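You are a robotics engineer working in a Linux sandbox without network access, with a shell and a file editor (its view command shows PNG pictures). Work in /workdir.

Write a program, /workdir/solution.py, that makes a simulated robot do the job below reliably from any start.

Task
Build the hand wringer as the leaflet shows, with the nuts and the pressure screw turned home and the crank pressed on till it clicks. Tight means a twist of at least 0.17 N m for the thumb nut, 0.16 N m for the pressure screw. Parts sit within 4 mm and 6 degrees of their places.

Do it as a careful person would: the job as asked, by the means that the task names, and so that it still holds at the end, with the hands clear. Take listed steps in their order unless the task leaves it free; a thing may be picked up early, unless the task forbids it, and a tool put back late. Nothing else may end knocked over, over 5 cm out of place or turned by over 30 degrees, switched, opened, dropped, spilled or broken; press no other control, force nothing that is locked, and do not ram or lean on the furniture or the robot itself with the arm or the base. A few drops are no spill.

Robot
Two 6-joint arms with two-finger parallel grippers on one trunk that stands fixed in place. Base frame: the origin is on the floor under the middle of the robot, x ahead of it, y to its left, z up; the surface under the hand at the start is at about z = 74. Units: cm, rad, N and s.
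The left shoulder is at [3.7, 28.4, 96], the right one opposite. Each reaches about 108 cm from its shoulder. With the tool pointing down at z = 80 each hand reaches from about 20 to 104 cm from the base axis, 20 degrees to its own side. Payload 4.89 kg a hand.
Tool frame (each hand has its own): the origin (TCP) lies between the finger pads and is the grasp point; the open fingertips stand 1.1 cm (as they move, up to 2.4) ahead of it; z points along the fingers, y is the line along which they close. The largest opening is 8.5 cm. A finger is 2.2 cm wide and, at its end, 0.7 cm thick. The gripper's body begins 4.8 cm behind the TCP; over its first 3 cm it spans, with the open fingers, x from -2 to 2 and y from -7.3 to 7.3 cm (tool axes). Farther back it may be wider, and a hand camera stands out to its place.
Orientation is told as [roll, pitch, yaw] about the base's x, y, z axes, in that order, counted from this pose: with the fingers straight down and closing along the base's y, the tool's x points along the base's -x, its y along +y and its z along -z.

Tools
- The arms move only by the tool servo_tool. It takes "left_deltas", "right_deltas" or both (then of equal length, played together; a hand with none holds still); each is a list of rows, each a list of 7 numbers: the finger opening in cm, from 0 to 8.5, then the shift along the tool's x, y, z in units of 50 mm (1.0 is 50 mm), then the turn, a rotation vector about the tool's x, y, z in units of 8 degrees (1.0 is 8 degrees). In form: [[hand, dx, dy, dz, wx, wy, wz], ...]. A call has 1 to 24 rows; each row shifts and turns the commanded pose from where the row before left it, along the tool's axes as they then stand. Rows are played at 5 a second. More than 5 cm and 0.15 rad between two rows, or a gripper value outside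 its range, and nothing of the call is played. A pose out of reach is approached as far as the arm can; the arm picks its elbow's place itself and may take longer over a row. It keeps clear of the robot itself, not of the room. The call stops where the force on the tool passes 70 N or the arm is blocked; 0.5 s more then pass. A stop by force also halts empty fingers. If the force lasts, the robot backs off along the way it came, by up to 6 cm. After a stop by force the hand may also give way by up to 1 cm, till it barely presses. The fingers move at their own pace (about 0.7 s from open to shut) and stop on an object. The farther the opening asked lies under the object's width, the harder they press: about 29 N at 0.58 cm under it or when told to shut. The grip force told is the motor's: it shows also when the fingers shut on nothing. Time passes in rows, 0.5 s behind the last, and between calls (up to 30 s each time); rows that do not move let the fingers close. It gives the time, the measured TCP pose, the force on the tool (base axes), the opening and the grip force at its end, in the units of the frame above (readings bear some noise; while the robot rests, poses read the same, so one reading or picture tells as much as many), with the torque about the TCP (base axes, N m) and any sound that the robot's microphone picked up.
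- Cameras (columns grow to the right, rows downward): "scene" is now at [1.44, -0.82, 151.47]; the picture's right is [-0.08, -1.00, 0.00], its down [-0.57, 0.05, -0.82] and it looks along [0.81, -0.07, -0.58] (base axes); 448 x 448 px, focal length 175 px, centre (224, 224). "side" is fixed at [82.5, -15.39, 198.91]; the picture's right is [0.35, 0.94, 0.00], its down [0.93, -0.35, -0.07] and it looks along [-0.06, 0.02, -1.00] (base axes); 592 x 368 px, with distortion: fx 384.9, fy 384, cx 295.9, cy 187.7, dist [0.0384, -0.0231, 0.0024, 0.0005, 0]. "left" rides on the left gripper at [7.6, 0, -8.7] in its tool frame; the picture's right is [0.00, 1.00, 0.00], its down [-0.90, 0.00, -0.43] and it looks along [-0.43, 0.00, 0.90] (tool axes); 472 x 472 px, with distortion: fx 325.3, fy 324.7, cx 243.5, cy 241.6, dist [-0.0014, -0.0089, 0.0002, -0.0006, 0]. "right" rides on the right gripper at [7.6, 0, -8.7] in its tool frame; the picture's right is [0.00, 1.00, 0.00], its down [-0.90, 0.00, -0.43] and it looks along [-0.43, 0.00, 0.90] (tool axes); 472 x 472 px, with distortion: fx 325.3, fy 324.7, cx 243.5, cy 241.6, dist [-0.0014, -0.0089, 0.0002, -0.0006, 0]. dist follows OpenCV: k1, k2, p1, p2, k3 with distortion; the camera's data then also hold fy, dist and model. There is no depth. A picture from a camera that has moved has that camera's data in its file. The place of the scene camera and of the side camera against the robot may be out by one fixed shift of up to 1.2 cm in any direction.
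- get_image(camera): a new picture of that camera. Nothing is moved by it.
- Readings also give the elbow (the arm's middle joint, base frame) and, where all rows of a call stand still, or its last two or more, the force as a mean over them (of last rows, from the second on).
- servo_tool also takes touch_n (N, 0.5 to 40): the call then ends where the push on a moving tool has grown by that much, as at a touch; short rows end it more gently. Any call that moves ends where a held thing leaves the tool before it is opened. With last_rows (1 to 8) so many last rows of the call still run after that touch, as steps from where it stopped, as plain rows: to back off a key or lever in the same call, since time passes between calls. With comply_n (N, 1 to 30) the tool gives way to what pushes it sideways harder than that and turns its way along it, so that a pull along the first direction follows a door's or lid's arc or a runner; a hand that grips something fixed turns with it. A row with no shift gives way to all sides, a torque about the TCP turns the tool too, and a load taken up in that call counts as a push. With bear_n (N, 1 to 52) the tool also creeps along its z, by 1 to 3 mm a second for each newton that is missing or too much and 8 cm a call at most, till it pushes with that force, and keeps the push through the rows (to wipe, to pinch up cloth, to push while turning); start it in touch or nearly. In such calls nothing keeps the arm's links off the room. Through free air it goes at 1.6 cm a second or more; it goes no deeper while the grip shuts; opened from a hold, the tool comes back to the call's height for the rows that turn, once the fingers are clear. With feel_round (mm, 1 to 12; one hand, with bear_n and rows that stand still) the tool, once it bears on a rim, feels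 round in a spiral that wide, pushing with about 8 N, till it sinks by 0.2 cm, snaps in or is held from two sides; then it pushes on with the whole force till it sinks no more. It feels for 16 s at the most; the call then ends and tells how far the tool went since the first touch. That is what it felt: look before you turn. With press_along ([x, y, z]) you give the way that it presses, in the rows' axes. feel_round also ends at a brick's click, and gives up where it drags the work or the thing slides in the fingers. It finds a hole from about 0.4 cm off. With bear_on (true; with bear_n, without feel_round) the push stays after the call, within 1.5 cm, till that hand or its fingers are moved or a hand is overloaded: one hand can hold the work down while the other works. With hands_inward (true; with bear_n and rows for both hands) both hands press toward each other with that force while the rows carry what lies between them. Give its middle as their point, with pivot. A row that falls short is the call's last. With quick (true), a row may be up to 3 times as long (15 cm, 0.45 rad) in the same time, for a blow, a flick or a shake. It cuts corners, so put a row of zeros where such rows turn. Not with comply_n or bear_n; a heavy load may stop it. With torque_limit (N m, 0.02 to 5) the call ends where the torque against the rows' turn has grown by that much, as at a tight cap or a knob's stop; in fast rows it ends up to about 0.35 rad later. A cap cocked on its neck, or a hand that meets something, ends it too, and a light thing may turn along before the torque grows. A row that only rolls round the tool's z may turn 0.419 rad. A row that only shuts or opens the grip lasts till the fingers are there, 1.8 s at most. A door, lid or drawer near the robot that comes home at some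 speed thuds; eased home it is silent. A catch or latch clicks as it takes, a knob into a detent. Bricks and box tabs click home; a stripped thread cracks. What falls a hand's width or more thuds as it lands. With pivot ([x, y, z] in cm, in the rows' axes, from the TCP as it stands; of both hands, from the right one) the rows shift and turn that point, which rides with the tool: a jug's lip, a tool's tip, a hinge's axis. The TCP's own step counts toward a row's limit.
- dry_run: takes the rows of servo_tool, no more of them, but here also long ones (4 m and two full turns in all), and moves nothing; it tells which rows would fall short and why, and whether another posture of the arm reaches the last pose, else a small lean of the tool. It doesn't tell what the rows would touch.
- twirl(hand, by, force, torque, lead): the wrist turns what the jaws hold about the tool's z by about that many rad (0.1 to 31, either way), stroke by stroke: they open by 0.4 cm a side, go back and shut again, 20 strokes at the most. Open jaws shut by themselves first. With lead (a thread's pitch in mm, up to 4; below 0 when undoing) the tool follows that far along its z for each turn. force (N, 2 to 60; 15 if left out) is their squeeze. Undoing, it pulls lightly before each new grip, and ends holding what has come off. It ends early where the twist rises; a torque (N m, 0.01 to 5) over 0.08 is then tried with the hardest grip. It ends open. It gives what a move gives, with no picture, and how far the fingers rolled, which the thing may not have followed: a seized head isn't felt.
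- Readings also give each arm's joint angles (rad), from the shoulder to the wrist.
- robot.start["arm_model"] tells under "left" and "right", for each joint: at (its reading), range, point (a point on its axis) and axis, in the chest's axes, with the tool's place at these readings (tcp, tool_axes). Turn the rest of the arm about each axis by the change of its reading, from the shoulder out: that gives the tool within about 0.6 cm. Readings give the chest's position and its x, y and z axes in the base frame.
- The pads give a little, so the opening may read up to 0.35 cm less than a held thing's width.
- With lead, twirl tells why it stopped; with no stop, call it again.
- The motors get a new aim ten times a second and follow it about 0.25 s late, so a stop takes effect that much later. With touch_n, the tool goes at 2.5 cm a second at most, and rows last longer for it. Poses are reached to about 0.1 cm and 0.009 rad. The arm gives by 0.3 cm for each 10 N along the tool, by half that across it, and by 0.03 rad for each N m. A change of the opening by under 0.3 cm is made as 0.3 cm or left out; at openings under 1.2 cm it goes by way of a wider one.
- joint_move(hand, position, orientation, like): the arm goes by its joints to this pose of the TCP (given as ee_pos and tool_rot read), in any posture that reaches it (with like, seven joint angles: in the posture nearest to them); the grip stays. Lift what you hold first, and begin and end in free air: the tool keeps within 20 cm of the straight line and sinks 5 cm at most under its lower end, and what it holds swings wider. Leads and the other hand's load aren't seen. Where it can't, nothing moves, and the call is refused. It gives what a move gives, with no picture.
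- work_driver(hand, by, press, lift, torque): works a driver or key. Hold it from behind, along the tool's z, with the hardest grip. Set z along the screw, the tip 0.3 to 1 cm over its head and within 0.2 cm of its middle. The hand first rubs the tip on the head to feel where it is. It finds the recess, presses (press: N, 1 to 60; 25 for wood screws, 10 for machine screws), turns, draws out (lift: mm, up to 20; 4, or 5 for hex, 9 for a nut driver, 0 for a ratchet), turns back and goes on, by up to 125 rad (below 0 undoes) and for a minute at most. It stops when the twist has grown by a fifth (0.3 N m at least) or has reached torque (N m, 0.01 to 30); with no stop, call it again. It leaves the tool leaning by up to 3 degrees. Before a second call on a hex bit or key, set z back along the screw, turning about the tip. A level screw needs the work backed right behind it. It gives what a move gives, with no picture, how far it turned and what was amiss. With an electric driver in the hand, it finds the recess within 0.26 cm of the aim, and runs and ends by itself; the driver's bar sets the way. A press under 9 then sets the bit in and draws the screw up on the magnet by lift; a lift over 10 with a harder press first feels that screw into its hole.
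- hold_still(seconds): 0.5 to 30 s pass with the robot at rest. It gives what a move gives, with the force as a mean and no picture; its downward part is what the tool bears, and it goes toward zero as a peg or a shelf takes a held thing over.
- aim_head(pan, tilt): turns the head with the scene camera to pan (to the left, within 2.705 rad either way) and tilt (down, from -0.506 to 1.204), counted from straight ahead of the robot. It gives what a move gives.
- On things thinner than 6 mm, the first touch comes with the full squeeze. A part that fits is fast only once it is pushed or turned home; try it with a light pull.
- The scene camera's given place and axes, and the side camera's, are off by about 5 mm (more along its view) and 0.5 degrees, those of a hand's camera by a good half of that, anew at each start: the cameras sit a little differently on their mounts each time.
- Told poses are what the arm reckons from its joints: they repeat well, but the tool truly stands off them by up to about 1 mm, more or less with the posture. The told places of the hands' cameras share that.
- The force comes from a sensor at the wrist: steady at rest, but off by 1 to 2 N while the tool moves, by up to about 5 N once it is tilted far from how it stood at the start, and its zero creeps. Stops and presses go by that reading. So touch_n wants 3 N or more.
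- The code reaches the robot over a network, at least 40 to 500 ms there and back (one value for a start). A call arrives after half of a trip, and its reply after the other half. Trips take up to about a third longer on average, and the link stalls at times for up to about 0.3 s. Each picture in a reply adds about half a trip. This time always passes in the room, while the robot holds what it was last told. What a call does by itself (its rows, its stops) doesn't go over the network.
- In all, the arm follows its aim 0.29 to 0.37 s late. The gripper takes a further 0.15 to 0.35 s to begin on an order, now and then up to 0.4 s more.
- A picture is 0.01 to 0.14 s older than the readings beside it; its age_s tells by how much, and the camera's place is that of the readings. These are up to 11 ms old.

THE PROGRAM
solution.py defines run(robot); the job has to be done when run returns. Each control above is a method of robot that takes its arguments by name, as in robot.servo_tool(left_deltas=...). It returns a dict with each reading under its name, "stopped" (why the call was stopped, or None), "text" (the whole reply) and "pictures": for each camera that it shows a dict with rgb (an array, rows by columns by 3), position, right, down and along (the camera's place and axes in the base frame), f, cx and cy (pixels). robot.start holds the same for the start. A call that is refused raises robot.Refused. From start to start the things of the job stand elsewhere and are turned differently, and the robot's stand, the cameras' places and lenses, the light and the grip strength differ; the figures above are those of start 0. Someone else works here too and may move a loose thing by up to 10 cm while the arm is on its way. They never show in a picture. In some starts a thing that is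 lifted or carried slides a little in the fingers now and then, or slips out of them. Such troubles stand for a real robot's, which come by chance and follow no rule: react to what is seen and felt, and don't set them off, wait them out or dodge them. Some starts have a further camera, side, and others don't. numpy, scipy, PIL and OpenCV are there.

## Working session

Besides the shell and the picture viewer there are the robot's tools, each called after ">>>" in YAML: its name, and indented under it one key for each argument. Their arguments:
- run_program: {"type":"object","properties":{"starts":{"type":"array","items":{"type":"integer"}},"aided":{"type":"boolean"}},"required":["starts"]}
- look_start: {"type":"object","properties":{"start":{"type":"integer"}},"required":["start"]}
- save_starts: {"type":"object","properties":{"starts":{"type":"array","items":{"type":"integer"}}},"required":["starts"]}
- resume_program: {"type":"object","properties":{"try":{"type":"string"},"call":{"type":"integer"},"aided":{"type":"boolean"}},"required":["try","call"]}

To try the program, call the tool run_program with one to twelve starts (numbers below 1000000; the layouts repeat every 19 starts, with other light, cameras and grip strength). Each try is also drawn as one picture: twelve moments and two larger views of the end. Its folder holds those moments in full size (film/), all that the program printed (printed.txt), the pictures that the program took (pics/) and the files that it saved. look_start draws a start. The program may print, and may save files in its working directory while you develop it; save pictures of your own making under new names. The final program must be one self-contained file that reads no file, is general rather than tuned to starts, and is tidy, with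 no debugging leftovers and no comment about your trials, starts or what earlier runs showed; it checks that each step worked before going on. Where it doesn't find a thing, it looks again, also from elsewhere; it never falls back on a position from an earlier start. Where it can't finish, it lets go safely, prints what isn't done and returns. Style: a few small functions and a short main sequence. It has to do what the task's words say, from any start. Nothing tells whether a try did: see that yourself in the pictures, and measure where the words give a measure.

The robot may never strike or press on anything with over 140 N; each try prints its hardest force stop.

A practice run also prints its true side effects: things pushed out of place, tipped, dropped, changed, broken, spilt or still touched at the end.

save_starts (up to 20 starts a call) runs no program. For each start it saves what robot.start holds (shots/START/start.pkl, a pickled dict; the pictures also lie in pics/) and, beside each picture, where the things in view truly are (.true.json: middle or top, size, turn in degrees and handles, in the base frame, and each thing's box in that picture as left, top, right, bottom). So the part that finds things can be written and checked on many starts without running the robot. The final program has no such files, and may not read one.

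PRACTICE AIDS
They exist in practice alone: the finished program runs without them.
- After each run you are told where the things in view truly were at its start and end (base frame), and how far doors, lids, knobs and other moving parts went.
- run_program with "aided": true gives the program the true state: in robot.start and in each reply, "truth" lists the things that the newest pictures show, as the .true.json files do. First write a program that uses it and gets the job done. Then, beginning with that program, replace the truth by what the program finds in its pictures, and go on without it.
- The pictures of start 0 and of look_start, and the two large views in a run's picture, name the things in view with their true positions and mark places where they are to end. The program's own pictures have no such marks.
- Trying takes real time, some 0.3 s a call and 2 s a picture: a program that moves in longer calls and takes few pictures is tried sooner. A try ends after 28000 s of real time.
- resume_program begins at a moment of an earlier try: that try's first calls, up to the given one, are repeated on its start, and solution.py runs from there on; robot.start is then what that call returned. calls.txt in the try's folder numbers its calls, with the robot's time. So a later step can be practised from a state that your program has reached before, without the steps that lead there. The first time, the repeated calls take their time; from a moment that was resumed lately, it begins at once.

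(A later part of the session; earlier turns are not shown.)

>>> run_program:
  starts: [50,51]

```text
start 50: the program ran to its end; ended at 2410 s after 901 calls; force stops 0; side effects: none; picture: runs/033_start50/film.png
truly, at the start (base frame, cm): wringer frame middle [83.4, -17.9, 84.9], turned -93.0 degrees; drip pan middle [64.6, -48.0, 74.9], turned -1.0 degrees; bronze bearing middle [67.9, -14.6, 74.9], turned 52.0 degrees; bronze bearing middle [66.9, -32.5, 74.9], turned -79.0 degrees; middle bearing middle [67.8, -38.8, 75.9], turned 137.0 degrees; middle bearing middle [60.1, -4.6, 75.9], turned -101.0 degrees; top bearing middle [60.8, -18.5, 75.1], turned -126.0 degrees; top bearing middle [59.5, -34.2, 75.1], turned 29.0 degrees; drive roller middle [73.2, 2.4, 76.7], turned 96.0 degrees; top roller middle [71.2, 9.3, 76.7], turned -84.0 degrees; leaf spring middle [80.3, 32.3, 75.6], turned -167.0 degrees; thrust cup middle [78.8, -49.1, 74.7], turned 24.0 degrees; top bridge middle [70.5, 21.4, 75.0], turned 5.0 degrees; feed board middle [75.6, -55.3, 74.5], turned 0.0 degrees; feed board middle [80.6, -67.2, 74.5], turned -18.0 degrees; thumb nut middle [54.6, -14.3, 74.7], turned 104.0 degrees
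truly, at the end (base frame, cm): wringer frame middle [76.4, -23.6, 84.9], turned -91.0 degrees; drip pan middle [76.5, -23.5, 76.5], turned 89.0 degrees; bronze bearing middle [76.7, -12.4, 81.9], turned 89.0 degrees; bronze bearing middle [76.1, -34.8, 81.9], turned -91.0 degrees; middle bearing middle [76.1, -34.8, 84.7], turned 89.0 degrees; middle bearing middle [76.7, -12.4, 84.7], turned -92.0 degrees; top bearing middle [76.7, -12.4, 87.7], turned -92.0 degrees; top bearing middle [76.1, -34.8, 87.7], turned 88.0 degrees; drive roller middle [76.4, -24.8, 82.8], turned -1.0 degrees; top roller middle [76.5, -23.7, 86.6], turned 179.0 degrees; leaf spring middle [76.4, -23.4, 89.9], turned -92.0 degrees; thrust cup middle [76.4, -23.4, 91.6], turned 34.0 degrees; top bridge middle [76.5, -23.5, 94.2], turned 89.0 degrees; feed board middle [82.5, -23.8, 82.8], turned -91.0 degrees; feed board middle [70.4, -23.5, 82.8], turned 89.0 degrees; thumb nut middle [73.7, -34.8, 95.1], turned 73.0 degrees
Trouble: the top bearing slipped out of the fingers.
The wringer is built.

start 51: the program ran to its end; ended at 2231 s after 811 calls; force stops 0; side effects: none; picture: runs/033_start51/film.png
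truly, at the start (base frame, cm): wringer frame middle [77.9, -17.5, 84.9], turned -89.0 degrees; drip pan middle [59.1, -48.8, 74.9], turned -3.0 degrees; bronze bearing middle [56.5, -11.4, 74.9], turned 165.0 degrees; bronze bearing middle [54.5, -19.9, 74.9], turned -118.0 degrees; middle bearing middle [50.2, -28.3, 75.9], turned -17.0 degrees; middle bearing middle [65.1, -23.5, 75.9], turned 140.0 degrees; top bearing middle [65.1, -16.5, 75.1], turned 93.0 degrees; top bearing middle [56.0, -28.2, 75.1], turned -170.0 degrees; drive roller middle [72.0, 2.4, 76.7], turned 88.0 degrees; top roller middle [71.1, 9.6, 76.7], turned -92.0 degrees; leaf spring middle [72.8, 35.9, 75.6], turned 146.0 degrees; thrust cup middle [72.6, -46.3, 74.7], turned 60.0 degrees; top bridge middle [70.6, 18.9, 75.0], turned -180.0 degrees; feed board middle [86.5, -54.9, 74.5], turned 1.0 degrees; feed board middle [60.5, -66.9, 74.5], turned 109.0 degrees; thumb nut middle [62.4, -11.0, 74.7], turned -30.0 degrees
truly, at the end (base frame, cm): wringer frame middle [74.6, -19.2, 84.9], turned -88.0 degrees; drip pan middle [74.7, -19.2, 76.5], turned 92.0 degrees; bronze bearing middle [74.3, -8.0, 81.9], turned 92.0 degrees; bronze bearing middle [75.0, -30.4, 81.9], turned -88.0 degrees; middle bearing middle [74.3, -8.0, 84.7], turned -88.0 degrees; middle bearing middle [75.0, -30.4, 84.7], turned 91.0 degrees; top bearing middle [75.0, -30.4, 87.7], turned 92.0 degrees; top bearing middle [74.3, -8.0, 87.7], turned -88.0 degrees; drive roller middle [74.7, -20.3, 82.8], turned 2.0 degrees; top roller middle [74.5, -19.3, 86.6], turned 1.0 degrees; leaf spring middle [74.6, -19.3, 89.9], turned 92.0 degrees; thrust cup middle [74.6, -19.2, 91.6], turned 73.0 degrees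; top bridge middle [74.6, -19.2, 94.2], turned -88.0 degrees; feed board middle [80.7, -19.0, 82.8], turned 92.0 degrees; feed board middle [68.5, -19.3, 82.8], turned -88.0 degrees; thumb nut middle [71.9, -8.1, 95.1], turned -27.0 degrees
The wringer is built.
```

```bash
cd /workdir; cp solution.py dev/final_033.py; ls runs/033_start50 runs/033_start50/film | head -40
```

```text
runs/033_start50:
calls.txt
film
film.png
pics
printed.txt
solution.py

runs/033_start50/film:
00_0s.png
01_46s.png
02_93s.png
03_194s.png
04_305s.png
05_472s.png
06_778s.png
07_964s.png
08_1188s.png
09_1566s.png
10_1968s.png
11_2410s.png
```

View /workdir/runs/033_start50/film.png

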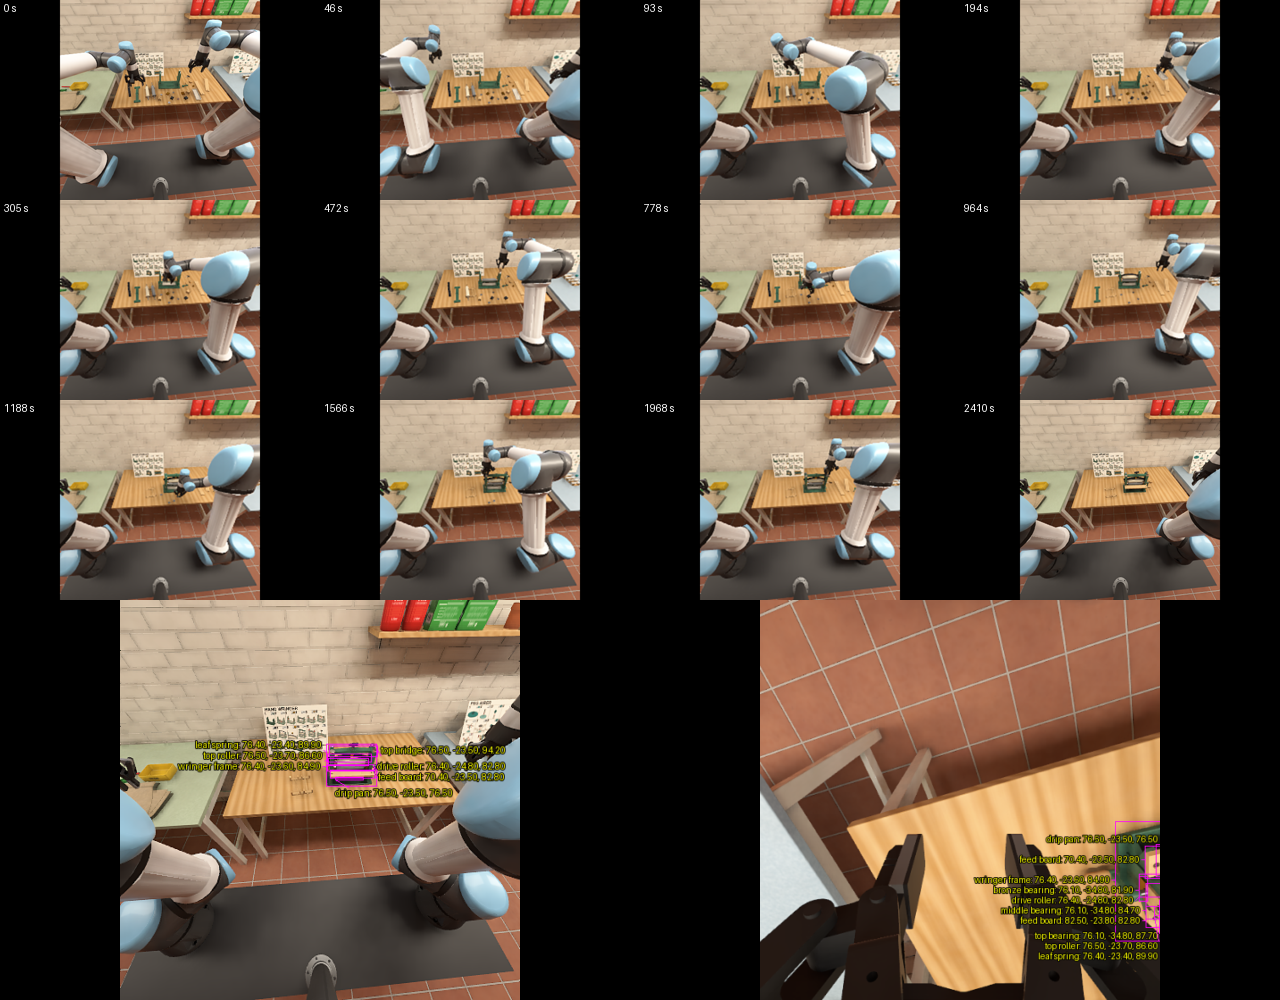

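```bash
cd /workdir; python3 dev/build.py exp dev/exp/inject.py
```

```text
(no output)
```

>>> run_program:
  starts: [38,39,40,41,42,43,44,45,46,47,48,49]
  aided: true

```text
start 38: the program ran to its end; ended at 2311 s after 1058 calls; force stops 0; side effects: none; picture: runs/034_start38/film.png
truly, at the start (base frame, cm): wringer frame middle [87.9, -12.1, 84.9], turned -91.0 degrees; drip pan middle [71.1, -41.9, 74.9], turned 5.0 degrees; bronze bearing middle [73.0, -7.0, 74.9], turned -173.0 degrees; bronze bearing middle [65.8, -24.2, 74.9], turned -106.0 degrees; middle bearing middle [61.4, -5.5, 75.9], turned -72.0 degrees; middle bearing middle [61.9, 2.1, 75.9], turned -150.0 degrees; top bearing middle [72.2, -24.5, 75.1], turned -142.0 degrees; top bearing middle [68.6, -31.4, 75.1], turned 71.0 degrees; drive roller middle [80.9, 7.9, 76.7], turned 92.0 degrees; top roller middle [79.4, 14.9, 76.7], turned -88.0 degrees; leaf spring middle [83.9, 40.6, 75.6], turned 171.0 degrees; thrust cup middle [62.5, -34.6, 74.7], turned -179.0 degrees; top bridge middle [77.0, 25.6, 75.0], turned -4.0 degrees; feed board middle [78.3, -49.4, 74.5], turned -1.0 degrees; feed board middle [82.2, -60.9, 74.5], turned 173.0 degrees; thumb nut middle [67.7, -4.8, 74.7], turned -39.0 degrees
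truly, at the end (base frame, cm): wringer frame middle [87.9, -12.1, 84.9], turned -91.0 degrees; drip pan middle [87.9, -12.0, 76.5], turned -91.0 degrees; bronze bearing middle [88.1, -0.9, 82.0], turned 89.0 degrees; bronze bearing middle [87.7, -23.3, 81.9], turned -91.0 degrees; middle bearing middle [87.7, -23.3, 84.7], turned -91.0 degrees; middle bearing middle [88.1, -0.9, 84.8], turned -91.0 degrees; top bearing middle [87.7, -23.3, 87.8], turned -91.0 degrees; top bearing middle [88.1, -0.9, 87.8], turned 89.0 degrees; drive roller middle [88.0, -13.3, 82.8], turned 0.0 degrees; top roller middle [87.9, -12.2, 86.7], turned 178.0 degrees; leaf spring middle [87.9, -12.1, 90.0], turned 89.0 degrees; thrust cup middle [63.8, -35.0, 75.2], turned 25.0 degrees; top bridge middle [77.0, 25.6, 75.0], turned -4.0 degrees; feed board middle [78.3, -49.4, 74.5], turned -1.0 degrees; feed board middle [82.2, -60.9, 74.5], turned 173.0 degrees; thumb nut middle [67.7, -4.8, 74.7], turned -39.0 degrees
Trouble: the middle bearing isn't where it was.
laid thrust cup 1
Trouble: the thrust cup isn't where it was.
Trouble: the thrust cup isn't where it was.
Trouble: no hand can get at the thrust cup.
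Trouble: no hand can get at the thrust cup.
Trouble: no hand can get at the thrust cup.
Trouble: no hand can get at the thrust cup.
Trouble: no hand can get at the thrust cup.
Trouble: no hand can get at the thrust cup.
NOT DONE thrust cup
steps 13 time 2310.3 cpu 4875

start 39: the program ran to its end; ended at 1903 s after 691 calls; force stops 0; side effects: none; picture: runs/034_start39/film.png
truly, at the start (base frame, cm): wringer frame middle [68.6, 2.4, 84.9], turned -88.0 degrees; drip pan middle [48.8, -28.8, 74.9], turned 6.0 degrees; bronze bearing middle [46.5, 15.3, 74.9], turned -83.0 degrees; bronze bearing middle [43.5, -18.8, 74.9], turned -106.0 degrees; middle bearing middle [50.5, -10.5, 75.9], turned -165.0 degrees; middle bearing middle [49.5, 9.3, 75.9], turned -81.0 degrees; top bearing middle [42.2, 4.1, 75.1], turned -89.0 degrees; top bearing middle [43.4, -11.9, 75.1], turned -109.0 degrees; drive roller middle [59.1, 22.0, 76.7], turned 90.0 degrees; top roller middle [57.8, 29.0, 76.7], turned -90.0 degrees; leaf spring middle [59.7, 54.5, 75.6], turned 139.0 degrees; thrust cup middle [83.4, -35.8, 74.7], turned 169.0 degrees; top bridge middle [57.2, 38.8, 75.0], turned 1.0 degrees; feed board middle [56.9, -36.7, 74.5], turned -1.0 degrees; feed board middle [64.4, -49.0, 74.5], turned 4.0 degrees; thumb nut middle [39.7, 14.5, 74.7], turned -106.0 degrees
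truly, at the end (base frame, cm): wringer frame middle [68.6, 2.4, 84.9], turned -88.0 degrees; drip pan middle [68.7, 2.3, 76.5], turned 91.0 degrees; bronze bearing middle [68.3, 13.6, 81.9], turned -88.0 degrees; bronze bearing middle [69.0, -8.8, 81.9], turned -88.0 degrees; middle bearing middle [69.0, -8.8, 84.7], turned 92.0 degrees; middle bearing middle [68.3, 13.6, 84.8], turned -88.0 degrees; top bearing middle [68.3, 13.6, 87.8], turned -88.0 degrees; top bearing middle [69.0, -8.8, 87.7], turned -88.0 degrees; drive roller middle [68.6, 1.2, 82.8], turned 2.0 degrees; top roller middle [68.7, 2.4, 86.6], turned -179.0 degrees; leaf spring middle [68.6, 2.4, 90.0], turned 92.0 degrees; thrust cup middle [68.6, 2.3, 91.7], turned -149.0 degrees; top bridge middle [68.6, 2.3, 94.2], turned -89.0 degrees; feed board middle [56.9, -36.7, 74.5], turned -1.0 degrees; thumb nut middle [70.8, 13.6, 95.1], turned -109.0 degrees; thumb nut middle [40.9, 29.1, 74.7], turned 142.0 degrees
Trouble: the right hand was held up on its way (None).
Trouble: the right hand was held up on its way (None).
Trouble: the right hand was held up on its way (None).
Trouble: the right hand was held up on its way (None).
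Trouble: the right hand was held up on its way (None).
Trouble: the right hand was held up on its way (None).
Trouble: the right hand was held up on its way (None).
Trouble: the right hand was held up on its way (None).
NOT DONE thumb nut
steps 19 time 1903.3 cpu 70

start 40: the program ran to its end; ended at 797 s after 359 calls; force stops 0; side effects: wr pan is still touched; picture: runs/034_start40/film.png
truly, at the start (base frame, cm): wringer frame middle [70.7, -18.7, 84.9], turned -88.0 degrees; drip pan middle [94.8, -47.3, 74.9], turned 95.0 degrees; bronze bearing middle [52.3, -17.7, 74.9], turned -20.0 degrees; bronze bearing middle [45.8, -17.3, 74.9], turned -159.0 degrees; middle bearing middle [59.3, -46.8, 75.9], turned -13.0 degrees; middle bearing middle [46.5, 0.1, 75.9], turned 85.0 degrees; top bearing middle [48.2, -9.0, 75.1], turned -83.0 degrees; top bearing middle [50.0, -46.8, 75.1], turned -108.0 degrees; drive roller middle [65.8, 1.2, 76.7], turned 97.0 degrees; top roller middle [63.7, 8.1, 76.7], turned -83.0 degrees; leaf spring middle [62.7, 29.7, 75.6], turned 10.0 degrees; thrust cup middle [82.0, -41.5, 74.7], turned -130.0 degrees; top bridge middle [61.8, 17.9, 75.0], turned -2.0 degrees; feed board middle [64.8, -55.1, 74.5], turned -179.0 degrees; feed board middle [68.7, -66.7, 74.5], turned -23.0 degrees; thumb nut middle [53.8, -10.1, 74.7], turned 64.0 degrees
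truly, at the end (base frame, cm): wringer frame middle [70.7, -18.7, 84.9], turned -88.0 degrees; drip pan middle [54.5, 41.1, 78.8], turned 1.0 degrees; bronze bearing middle [52.3, -17.7, 74.9], turned -20.0 degrees; bronze bearing middle [45.8, -17.3, 74.9], turned -159.0 degrees; middle bearing middle [59.3, -46.8, 75.9], turned -13.0 degrees; middle bearing middle [46.5, 0.1, 75.9], turned 85.0 degrees; top bearing middle [48.2, -9.0, 75.1], turned -83.0 degrees; top bearing middle [50.0, -46.8, 75.1], turned -108.0 degrees; drive roller middle [65.8, 1.2, 76.7], turned 97.0 degrees; top roller middle [63.7, 8.1, 76.7], turned -83.0 degrees; leaf spring middle [62.7, 29.7, 75.6], turned 10.0 degrees; thrust cup middle [82.0, -41.5, 74.7], turned -130.0 degrees; top bridge middle [61.8, 17.9, 75.0], turned -2.0 degrees; feed board middle [64.8, -55.1, 74.5], turned -179.0 degrees; feed board middle [68.7, -66.7, 74.5], turned -23.0 degrees; thumb nut middle [53.8, -10.1, 74.7], turned 64.0 degrees
laid drip pan 2
Trouble: the left hand finds no clear way.
Trouble: the drip pan isn't where it was.
Trouble: the left hand finds no clear way.
Trouble: the left hand finds no clear way.
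Trouble: the left hand finds no clear way.
Trouble: the left hand finds no clear way.
Trouble: the left hand finds no clear way.
Trouble: the left hand finds no clear way.
NOT DONE drip pan
steps 3 time 796.8 cpu 147

start 41: the program ran to its end; ended at 2294 s after 909 calls; force stops 0; side effects: none; picture: runs/034_start41/film.png
truly, at the start (base frame, cm): wringer frame middle [83.1, -18.2, 84.9], turned -84.0 degrees; drip pan middle [66.4, -46.5, 74.9], turned -10.0 degrees; bronze bearing middle [57.2, 1.8, 74.9], turned -3.0 degrees; bronze bearing middle [56.1, 9.4, 74.9], turned -139.0 degrees; middle bearing middle [59.6, -17.3, 75.9], turned -20.0 degrees; middle bearing middle [67.0, -13.1, 75.9], turned 79.0 degrees; top bearing middle [68.5, -29.4, 75.1], turned 96.0 degrees; top bearing middle [57.1, -37.5, 75.1], turned -159.0 degrees; drive roller middle [74.6, 2.5, 76.7], turned 90.0 degrees; top roller middle [73.4, 9.6, 76.7], turned -90.0 degrees; leaf spring middle [72.3, 35.7, 75.6], turned 13.0 degrees; thrust cup middle [91.3, -40.4, 74.7], turned 72.0 degrees; top bridge middle [74.5, 19.0, 75.0], turned -1.0 degrees; feed board middle [72.8, -55.5, 74.5], turned 0.0 degrees; feed board middle [84.0, -68.1, 74.5], turned -158.0 degrees; thumb nut middle [59.9, -9.7, 74.7], turned -97.0 degrees
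truly, at the end (base frame, cm): wringer frame middle [73.7, -18.2, 84.9], turned -84.0 degrees; drip pan middle [73.8, -18.3, 76.5], turned 96.0 degrees; bronze bearing middle [74.9, -29.3, 81.9], turned -84.0 degrees; bronze bearing middle [72.5, -7.0, 81.9], turned -84.0 degrees; middle bearing middle [72.5, -7.0, 84.8], turned -84.0 degrees; middle bearing middle [74.9, -29.3, 84.7], turned 96.0 degrees; top bearing middle [74.9, -29.3, 87.7], turned 96.0 degrees; top bearing middle [72.5, -7.0, 87.8], turned -84.0 degrees; drive roller middle [73.8, -19.3, 82.8], turned 6.0 degrees; top roller middle [73.6, -18.3, 86.6], turned 6.0 degrees; leaf spring middle [73.6, -18.3, 90.0], turned -84.0 degrees; thrust cup middle [73.6, -18.3, 91.7], turned 99.0 degrees; top bridge middle [73.6, -18.3, 94.2], turned 96.0 degrees; feed board middle [79.7, -17.6, 82.8], turned -84.0 degrees; feed board middle [67.7, -18.8, 82.8], turned -84.0 degrees; thumb nut middle [70.1, -7.3, 95.1], turned -124.0 degrees
Trouble: the right hand finds no clear way.
Trouble: the right hand finds no clear way.
steps 25 time 2293.7 cpu 88

start 42: the program ran to its end; ended at 2566 s after 1001 calls; force stops 0; side effects: none; picture: runs/034_start42/film.png
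truly, at the start (base frame, cm): wringer frame middle [82.7, -18.1, 84.9], turned -98.0 degrees; drip pan middle [61.6, -46.4, 74.9], turned -177.0 degrees; bronze bearing middle [56.8, -4.9, 74.9], turned -109.0 degrees; bronze bearing middle [60.3, -17.5, 74.9], turned -74.0 degrees; middle bearing middle [58.2, -25.4, 75.9], turned -91.0 degrees; middle bearing middle [65.3, -6.8, 75.9], turned 167.0 degrees; top bearing middle [67.1, -22.7, 75.1], turned -11.0 degrees; top bearing middle [56.3, -33.3, 75.1], turned -105.0 degrees; drive roller middle [70.4, 1.6, 76.7], turned 91.0 degrees; top roller middle [69.1, 8.7, 76.7], turned -89.0 degrees; leaf spring middle [76.7, 35.6, 75.6], turned 165.0 degrees; thrust cup middle [66.2, -30.9, 74.7], turned 15.0 degrees; top bridge middle [76.9, 17.8, 75.0], turned 2.0 degrees; feed board middle [70.7, -54.1, 74.5], turned 2.0 degrees; feed board middle [73.8, -71.5, 74.5], turned 48.0 degrees; thumb nut middle [76.8, 25.0, 74.7], turned -87.0 degrees
truly, at the end (base frame, cm): wringer frame middle [75.5, -20.0, 84.9], turned -98.0 degrees; drip pan middle [75.6, -20.0, 76.5], turned -98.0 degrees; bronze bearing middle [77.0, -8.9, 81.9], turned -98.0 degrees; bronze bearing middle [74.0, -31.1, 81.9], turned -98.0 degrees; middle bearing middle [74.0, -31.1, 84.8], turned -98.0 degrees; middle bearing middle [77.0, -8.9, 84.7], turned 82.0 degrees; top bearing middle [74.0, -31.1, 87.9], turned -98.0 degrees; top bearing middle [77.0, -8.9, 87.8], turned -98.0 degrees; drive roller middle [75.3, -21.1, 82.8], turned -8.0 degrees; top roller middle [75.7, -20.0, 86.7], turned 173.0 degrees; leaf spring middle [75.5, -20.1, 90.0], turned -98.0 degrees; thrust cup middle [75.5, -20.1, 91.7], turned 42.0 degrees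; top bridge middle [75.5, -20.0, 94.2], turned 83.0 degrees; feed board middle [81.5, -20.9, 82.8], turned 83.0 degrees; feed board middle [69.5, -19.2, 82.8], turned 82.0 degrees; thumb nut middle [71.6, -30.8, 95.1], turned 158.0 degrees
Trouble: the middle bearing isn't where it was.
laid thumb nut 1
steps 25 time 2566.1 cpu 179

start 43: the program ran to its end; ended at 2463 s after 912 calls; force stops 0; side effects: none; picture: runs/034_start43/film.png
truly, at the start (base frame, cm): wringer frame middle [67.4, -8.6, 84.9], turned -91.0 degrees; drip pan middle [49.2, -38.4, 74.9], turned 2.0 degrees; bronze bearing middle [47.7, 4.0, 74.9], turned -87.0 degrees; bronze bearing middle [51.1, -13.2, 74.9], turned 99.0 degrees; middle bearing middle [49.7, -25.8, 75.9], turned -104.0 degrees; middle bearing middle [56.4, -28.8, 75.9], turned -140.0 degrees; top bearing middle [48.4, -3.4, 75.1], turned 49.0 degrees; top bearing middle [48.3, -31.9, 75.1], turned 82.0 degrees; drive roller middle [59.1, 11.2, 76.7], turned 90.0 degrees; top roller middle [57.9, 18.3, 76.7], turned -90.0 degrees; leaf spring middle [52.9, 42.4, 75.6], turned -169.0 degrees; thrust cup middle [39.4, -25.8, 74.7], turned 14.0 degrees; top bridge middle [57.4, 27.8, 75.0], turned 2.0 degrees; feed board middle [57.8, -45.5, 74.5], turned 0.0 degrees; feed board middle [55.2, -56.5, 74.5], turned 175.0 degrees; thumb nut middle [42.1, 3.0, 74.7], turned 34.0 degrees
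truly, at the end (base frame, cm): wringer frame middle [67.4, -8.6, 84.9], turned -91.0 degrees; drip pan middle [67.4, -8.5, 76.5], turned 89.0 degrees; bronze bearing middle [67.6, 2.7, 81.9], turned -91.0 degrees; bronze bearing middle [67.2, -19.8, 81.9], turned 89.0 degrees; middle bearing middle [67.6, 2.6, 84.7], turned -91.0 degrees; middle bearing middle [67.2, -19.8, 84.7], turned -91.0 degrees; top bearing middle [67.6, 2.6, 87.7], turned 89.0 degrees; top bearing middle [67.2, -19.8, 87.7], turned 89.0 degrees; drive roller middle [67.4, -9.7, 82.8], turned 179.0 degrees; top roller middle [67.5, -8.5, 86.6], turned 179.0 degrees; leaf spring middle [67.4, -8.6, 89.9], turned 89.0 degrees; thrust cup middle [67.4, -8.5, 91.6], turned 27.0 degrees; top bridge middle [67.5, -8.5, 94.2], turned -91.0 degrees; feed board middle [73.5, -8.6, 82.8], turned 89.0 degrees; feed board middle [61.3, -8.4, 82.8], turned -91.0 degrees; thumb nut middle [65.1, 2.7, 95.1], turned 9.0 degrees
laid thumb nut 1
Trouble: the crank slipped out of the fingers.
steps 25 time 2463.3 cpu 198

start 44: the program ran to its end; ended at 2595 s after 964 calls; force stops 0; side effects: none; picture: runs/034_start44/film.png
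truly, at the start (base frame, cm): wringer frame middle [77.9, -23.9, 84.9], turned 178.0 degrees; drip pan middle [52.1, -47.4, 74.9], turned 3.0 degrees; bronze bearing middle [41.6, 3.1, 74.9], turned -172.0 degrees; bronze bearing middle [52.1, -28.9, 74.9], turned 69.0 degrees; middle bearing middle [56.5, -9.3, 75.9], turned -147.0 degrees; middle bearing middle [42.8, -12.2, 75.9], turned 173.0 degrees; top bearing middle [58.7, -21.2, 75.1], turned -106.0 degrees; top bearing middle [52.8, -35.0, 75.1], turned -101.0 degrees; drive roller middle [60.8, 1.5, 76.7], turned 90.0 degrees; top roller middle [59.5, 8.6, 76.7], turned -90.0 degrees; leaf spring middle [64.2, 30.0, 75.6], turned 7.0 degrees; thrust cup middle [50.3, -17.1, 74.7], turned -155.0 degrees; top bridge middle [57.8, 18.2, 75.0], turned 0.0 degrees; feed board middle [55.2, -55.3, 74.5], turned 1.0 degrees; feed board middle [56.1, -70.3, 74.5], turned -44.0 degrees; thumb nut middle [42.2, -30.5, 74.7], turned 90.0 degrees
truly, at the end (base frame, cm): wringer frame middle [76.4, -25.2, 84.9], turned -180.0 degrees; drip pan middle [76.5, -25.1, 76.5], turned 0.0 degrees; bronze bearing middle [87.6, -25.2, 81.9], turned -180.0 degrees; bronze bearing middle [65.2, -25.2, 81.9], turned 180.0 degrees; middle bearing middle [65.2, -25.2, 84.8], turned 0.0 degrees; middle bearing middle [87.6, -25.2, 84.7], turned -180.0 degrees; top bearing middle [65.2, -25.2, 87.8], turned 0.0 degrees; top bearing middle [87.6, -25.2, 87.7], turned 0.0 degrees; drive roller middle [75.2, -25.2, 82.8], turned -90.0 degrees; top roller middle [76.4, -25.4, 86.6], turned 91.0 degrees; leaf spring middle [76.4, -25.1, 90.0], turned 0.0 degrees; thrust cup middle [76.3, -25.1, 91.7], turned 18.0 degrees; top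 bridge middle [76.4, -25.3, 94.2], turned 0.0 degrees; feed board middle [76.4, -31.3, 82.8], turned 0.0 degrees; feed board middle [76.4, -19.2, 82.8], turned 0.0 degrees; thumb nut middle [65.2, -27.6, 95.1], turned 75.0 degrees
Trouble: the drip pan isn't where it was.
laid thrust cup 1
Trouble: the bridge slipped out of the fingers.
steps 25 time 2595.2 cpu 352

start 45: the program ran to its end; ended at 2656 s after 911 calls; force stops 0; side effects: none; picture: runs/034_start45/film.png
truly, at the start (base frame, cm): wringer frame middle [74.3, 2.2, 84.9], turned -88.0 degrees; drip pan middle [56.0, -27.0, 74.9], turned 2.0 degrees; bronze bearing middle [60.3, -7.5, 74.9], turned -86.0 degrees; bronze bearing middle [54.9, -18.3, 74.9], turned 138.0 degrees; middle bearing middle [47.1, -8.4, 75.9], turned -88.0 degrees; middle bearing middle [49.2, 8.5, 75.9], turned -98.0 degrees; top bearing middle [53.8, 2.9, 75.1], turned -80.0 degrees; top bearing middle [48.3, -13.6, 75.1], turned 113.0 degrees; drive roller middle [66.6, 22.2, 76.7], turned 88.0 degrees; top roller middle [65.7, 29.3, 76.7], turned -92.0 degrees; leaf spring middle [67.2, 53.1, 75.6], turned 146.0 degrees; thrust cup middle [49.0, -3.3, 74.7], turned -119.0 degrees; top bridge middle [69.7, 37.6, 75.0], turned -1.0 degrees; feed board middle [61.2, -37.4, 74.5], turned 3.0 degrees; feed board middle [59.2, -50.8, 74.5], turned 174.0 degrees; thumb nut middle [46.2, 20.2, 74.7], turned -100.0 degrees
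truly, at the end (base frame, cm): wringer frame middle [66.9, 2.3, 84.9], turned -88.0 degrees; drip pan middle [67.0, 2.4, 76.5], turned 92.0 degrees; bronze bearing middle [67.3, -8.9, 81.9], turned -88.0 degrees; bronze bearing middle [66.5, 13.6, 81.9], turned 92.0 degrees; middle bearing middle [67.3, -8.9, 84.7], turned -88.0 degrees; middle bearing middle [66.5, 13.5, 84.7], turned -88.0 degrees; top bearing middle [67.3, -8.9, 87.8], turned -88.0 degrees; top bearing middle [66.5, 13.5, 87.7], turned 92.0 degrees; drive roller middle [67.0, 1.2, 82.8], turned 2.0 degrees; top roller middle [67.1, 2.4, 86.6], turned -178.0 degrees; leaf spring middle [66.9, 2.4, 90.0], turned 92.0 degrees; thrust cup middle [67.0, 2.3, 91.7], turned -120.0 degrees; top bridge middle [66.9, 2.4, 94.2], turned -88.0 degrees; feed board middle [73.0, 2.6, 82.8], turned 92.0 degrees; feed board middle [60.9, 2.1, 82.8], turned -88.0 degrees; thumb nut middle [69.0, 13.6, 95.1], turned -139.0 degrees
Trouble: the middle bearing isn't where it was.
no lay
steps 25 time 2655.6 cpu 154

start 46: the program ran to its end; ended at 2743 s after 958 calls; force stops 0; side effects: none; picture: runs/034_start46/film.png
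truly, at the start (base frame, cm): wringer frame middle [71.6, -22.2, 84.9], turned -177.0 degrees; drip pan middle [46.1, -38.8, 74.9], turned 115.0 degrees; bronze bearing middle [49.9, -4.1, 74.9], turned 94.0 degrees; bronze bearing middle [66.5, -4.3, 74.9], turned -119.0 degrees; middle bearing middle [46.3, -24.6, 75.9], turned -127.0 degrees; middle bearing middle [40.4, -10.1, 75.9], turned -163.0 degrees; top bearing middle [52.6, -12.6, 75.1], turned 7.0 degrees; top bearing middle [56.5, -35.6, 75.1], turned 10.0 degrees; drive roller middle [58.9, 2.4, 76.7], turned 91.0 degrees; top roller middle [57.6, 9.5, 76.7], turned -89.0 degrees; leaf spring middle [59.9, 32.6, 75.6], turned -7.0 degrees; thrust cup middle [81.4, -57.4, 74.7], turned 139.0 degrees; top bridge middle [56.9, 18.7, 75.0], turned 6.0 degrees; feed board middle [58.4, -56.3, 74.5], turned 180.0 degrees; feed board middle [69.8, -68.1, 74.5], turned -159.0 degrees; thumb nut middle [47.6, -10.7, 74.7], turned -12.0 degrees
truly, at the end (base frame, cm): wringer frame middle [71.6, -22.2, 84.9], turned -177.0 degrees; drip pan middle [71.6, -22.2, 76.5], turned 3.0 degrees; bronze bearing middle [82.9, -21.6, 81.9], turned -177.0 degrees; bronze bearing middle [60.4, -22.7, 81.9], turned -177.0 degrees; middle bearing middle [60.4, -22.7, 84.7], turned 3.0 degrees; middle bearing middle [82.8, -21.6, 84.8], turned -177.0 degrees; top bearing middle [60.4, -22.7, 87.8], turned 3.0 degrees; top bearing middle [82.8, -21.6, 87.8], turned -177.0 degrees; drive roller middle [70.5, -22.2, 82.8], turned -87.0 degrees; top roller middle [71.5, -22.0, 86.6], turned -87.0 degrees; leaf spring middle [71.5, -22.1, 90.0], turned 3.0 degrees; thrust cup middle [71.6, -22.1, 91.7], turned 170.0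 degrees; top bridge middle [71.6, -22.2, 94.2], turned 3.0 degrees; feed board middle [71.9, -28.2, 82.8], turned -177.0 degrees; feed board middle [71.4, -16.1, 82.8], turned -177.0 degrees; thumb nut middle [60.6, -25.2, 95.1], turned -43.0 degrees
laid drip pan 2
Trouble: the bronze bearing doesn't come to rest where it should.
steps 25 time 2743.2 cpu 212

start 47: the program ran to its end; ended at 2579 s after 935 calls; force stops 0; side effects: none; picture: runs/034_start47/film.png
truly, at the start (base frame, cm): wringer frame middle [68.9, 1.5, 84.9], turned -88.0 degrees; drip pan middle [53.3, -24.6, 74.9], turned -170.0 degrees; bronze bearing middle [45.4, 30.1, 74.9], turned 82.0 degrees; bronze bearing middle [50.2, -2.9, 74.9], turned -101.0 degrees; middle bearing middle [54.3, -16.2, 75.9], turned 14.0 degrees; middle bearing middle [56.1, 12.0, 75.9], turned 167.0 degrees; top bearing middle [47.2, 4.6, 75.1], turned -51.0 degrees; top bearing middle [78.2, -19.1, 75.1], turned 21.0 degrees; drive roller middle [64.2, 22.9, 76.7], turned 94.0 degrees; top roller middle [62.6, 29.9, 76.7], turned -86.0 degrees; leaf spring middle [56.7, 55.4, 75.6], turned -146.0 degrees; thrust cup middle [57.2, 4.8, 74.7], turned -15.0 degrees; top bridge middle [63.8, 38.6, 75.0], turned 0.0 degrees; feed board middle [62.8, -35.5, 74.5], turned 0.0 degrees; feed board middle [74.9, -46.2, 74.5], turned -19.0 degrees; thumb nut middle [52.4, -8.6, 74.7], turned 0.0 degrees
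truly, at the end (base frame, cm): wringer frame middle [67.7, 1.4, 84.9], turned -88.0 degrees; drip pan middle [67.7, 1.4, 76.5], turned -88.0 degrees; bronze bearing middle [67.4, 12.6, 81.9], turned 92.0 degrees; bronze bearing middle [68.0, -9.8, 81.9], turned -88.0 degrees; middle bearing middle [68.0, -9.8, 84.7], turned 92.0 degrees; middle bearing middle [67.4, 12.6, 84.7], turned 92.0 degrees; top bearing middle [67.4, 12.6, 87.8], turned -88.0 degrees; top bearing middle [68.0, -9.8, 87.8], turned -88.0 degrees; drive roller middle [67.7, 0.3, 82.8], turned 2.0 degrees; top roller middle [67.9, 1.5, 86.6], turned -179.0 degrees; leaf spring middle [67.7, 1.5, 90.0], turned 91.0 degrees; thrust cup middle [67.6, 1.5, 91.7], turned -32.0 degrees; top bridge middle [67.7, 1.4, 94.2], turned -88.0 degrees; feed board middle [73.7, 1.6, 82.8], turned 92.0 degrees; feed board middle [61.6, 1.2, 82.8], turned 92.0 degrees; thumb nut middle [70.4, -9.7, 95.1], turned -38.0 degrees
Trouble: the thumb nut isn't where it was.
Trouble: the feed board slipped out of the fingers.
steps 25 time 2579.1 cpu 136

start 48: the program ran to its end; ended at 642 s after 275 calls; force stops 0; side effects: wr pan is still touched; picture: runs/034_start48/film.png
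truly, at the start (base frame, cm): wringer frame middle [88.6, -5.7, 84.9], turned -90.0 degrees; drip pan middle [69.7, -37.5, 74.9], turned -4.0 degrees; bronze bearing middle [75.1, 1.5, 74.9], turned -50.0 degrees; bronze bearing middle [77.0, -27.2, 74.9], turned -114.0 degrees; middle bearing middle [69.6, -30.0, 75.9], turned 43.0 degrees; middle bearing middle [63.1, 6.0, 75.9], turned -106.0 degrees; top bearing middle [65.8, -9.9, 75.1], turned -77.0 degrees; top bearing middle [62.7, -26.7, 75.1], turned 66.0 degrees; drive roller middle [81.0, 12.8, 76.7], turned 90.0 degrees; top roller middle [79.8, 19.9, 76.7], turned -90.0 degrees; leaf spring middle [82.5, 41.4, 75.6], turned -2.0 degrees; thrust cup middle [69.1, -5.2, 74.7], turned -82.0 degrees; top bridge middle [72.1, 31.6, 75.0], turned 1.0 degrees; feed board middle [77.8, -45.5, 74.5], turned 0.0 degrees; feed board middle [81.2, -56.3, 74.5], turned -1.0 degrees; thumb nut middle [76.2, -6.9, 74.7], turned 164.0 degrees
truly, at the end (base frame, cm): wringer frame middle [88.6, -5.7, 84.9], turned -90.0 degrees; drip pan middle [69.8, -65.2, 78.9], turned -4.0 degrees; bronze bearing middle [75.1, 1.5, 74.9], turned -50.0 degrees; bronze bearing middle [77.0, -27.2, 74.9], turned -114.0 degrees; middle bearing middle [69.6, -30.0, 75.9], turned 43.0 degrees; middle bearing middle [63.1, 6.0, 75.9], turned -106.0 degrees; top bearing middle [65.8, -9.9, 75.1], turned -77.0 degrees; top bearing middle [62.7, -26.7, 75.1], turned 66.0 degrees; drive roller middle [81.0, 12.8, 76.7], turned 90.0 degrees; top roller middle [79.8, 19.9, 76.7], turned -90.0 degrees; leaf spring middle [82.5, 41.4, 75.6], turned -2.0 degrees; thrust cup middle [69.1, -5.2, 74.7], turned -82.0 degrees; top bridge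 middle [72.1, 31.6, 75.0], turned 1.0 degrees; feed board middle [77.8, -45.5, 74.5], turned 0.0 degrees; feed board middle [81.2, -56.3, 74.5], turned -1.0 degrees; thumb nut middle [76.2, -6.9, 74.7], turned 164.0 degrees
Trouble: the right hand finds no clear way.
Trouble: the right hand finds no clear way.
Trouble: the right hand finds no clear way.
Trouble: the right hand finds no clear way.
Trouble: the right hand finds no clear way.
Trouble: the right hand finds no clear way.
Trouble: the right hand finds no clear way.
Trouble: the right hand finds no clear way.
NOT DONE drip pan
steps 3 time 641.8 cpu 89

start 49: the program ran to its end; ended at 2381 s after 903 calls; force stops 0; side effects: none; picture: runs/034_start49/film.png
truly, at the start (base frame, cm): wringer frame middle [71.2, -12.6, 84.9], turned -89.0 degrees; drip pan middle [57.7, -47.3, 74.9], turned -170.0 degrees; bronze bearing middle [56.5, -16.7, 74.9], turned -177.0 degrees; bronze bearing middle [57.5, -8.1, 74.9], turned 90.0 degrees; middle bearing middle [58.6, -24.5, 75.9], turned -123.0 degrees; middle bearing middle [51.7, -15.1, 75.9], turned -5.0 degrees; top bearing middle [45.6, -12.5, 75.1], turned -68.0 degrees; top bearing middle [48.2, -25.0, 75.1], turned -170.0 degrees; drive roller middle [64.3, 6.3, 76.7], turned 88.0 degrees; top roller middle [63.3, 13.4, 76.7], turned -92.0 degrees; leaf spring middle [63.9, 41.4, 75.6], turned 25.0 degrees; thrust cup middle [56.7, -35.9, 74.7], turned -141.0 degrees; top bridge middle [64.3, 21.8, 75.0], turned 1.0 degrees; feed board middle [69.5, -68.7, 74.5], turned 16.0 degrees; feed board middle [59.8, -56.5, 74.5], turned 180.0 degrees; thumb nut middle [46.2, -3.1, 74.7], turned -159.0 degrees
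truly, at the end (base frame, cm): wringer frame middle [71.2, -12.6, 84.9], turned -89.0 degrees; drip pan middle [71.2, -12.7, 76.5], turned -89.0 degrees; bronze bearing middle [71.1, -1.3, 81.9], turned -89.0 degrees; bronze bearing middle [71.4, -23.8, 81.9], turned 91.0 degrees; middle bearing middle [71.4, -23.8, 84.7], turned -89.0 degrees; middle bearing middle [71.1, -1.4, 84.8], turned 91.0 degrees; top bearing middle [71.1, -1.4, 87.9], turned -89.0 degrees; top bearing middle [71.4, -23.8, 87.7], turned -89.0 degrees; drive roller middle [71.2, -13.8, 82.8], turned 1.0 degrees; top roller middle [71.4, -12.7, 86.7], turned 2.0 degrees; leaf spring middle [71.2, -12.6, 90.0], turned -89.0 degrees; thrust cup middle [71.2, -12.7, 91.7], turned -142.0 degrees; top bridge middle [71.2, -12.6, 94.2], turned 91.0 degrees; feed board middle [65.2, -12.6, 82.8], turned 91.0 degrees; thumb nut middle [68.7, -1.4, 95.1], turned -173.0 degrees; thumb nut middle [68.9, -23.8, 95.1], turned -102.0 degrees
laid thumb nut 1
steps 25 time 2380.6 cpu 167
```

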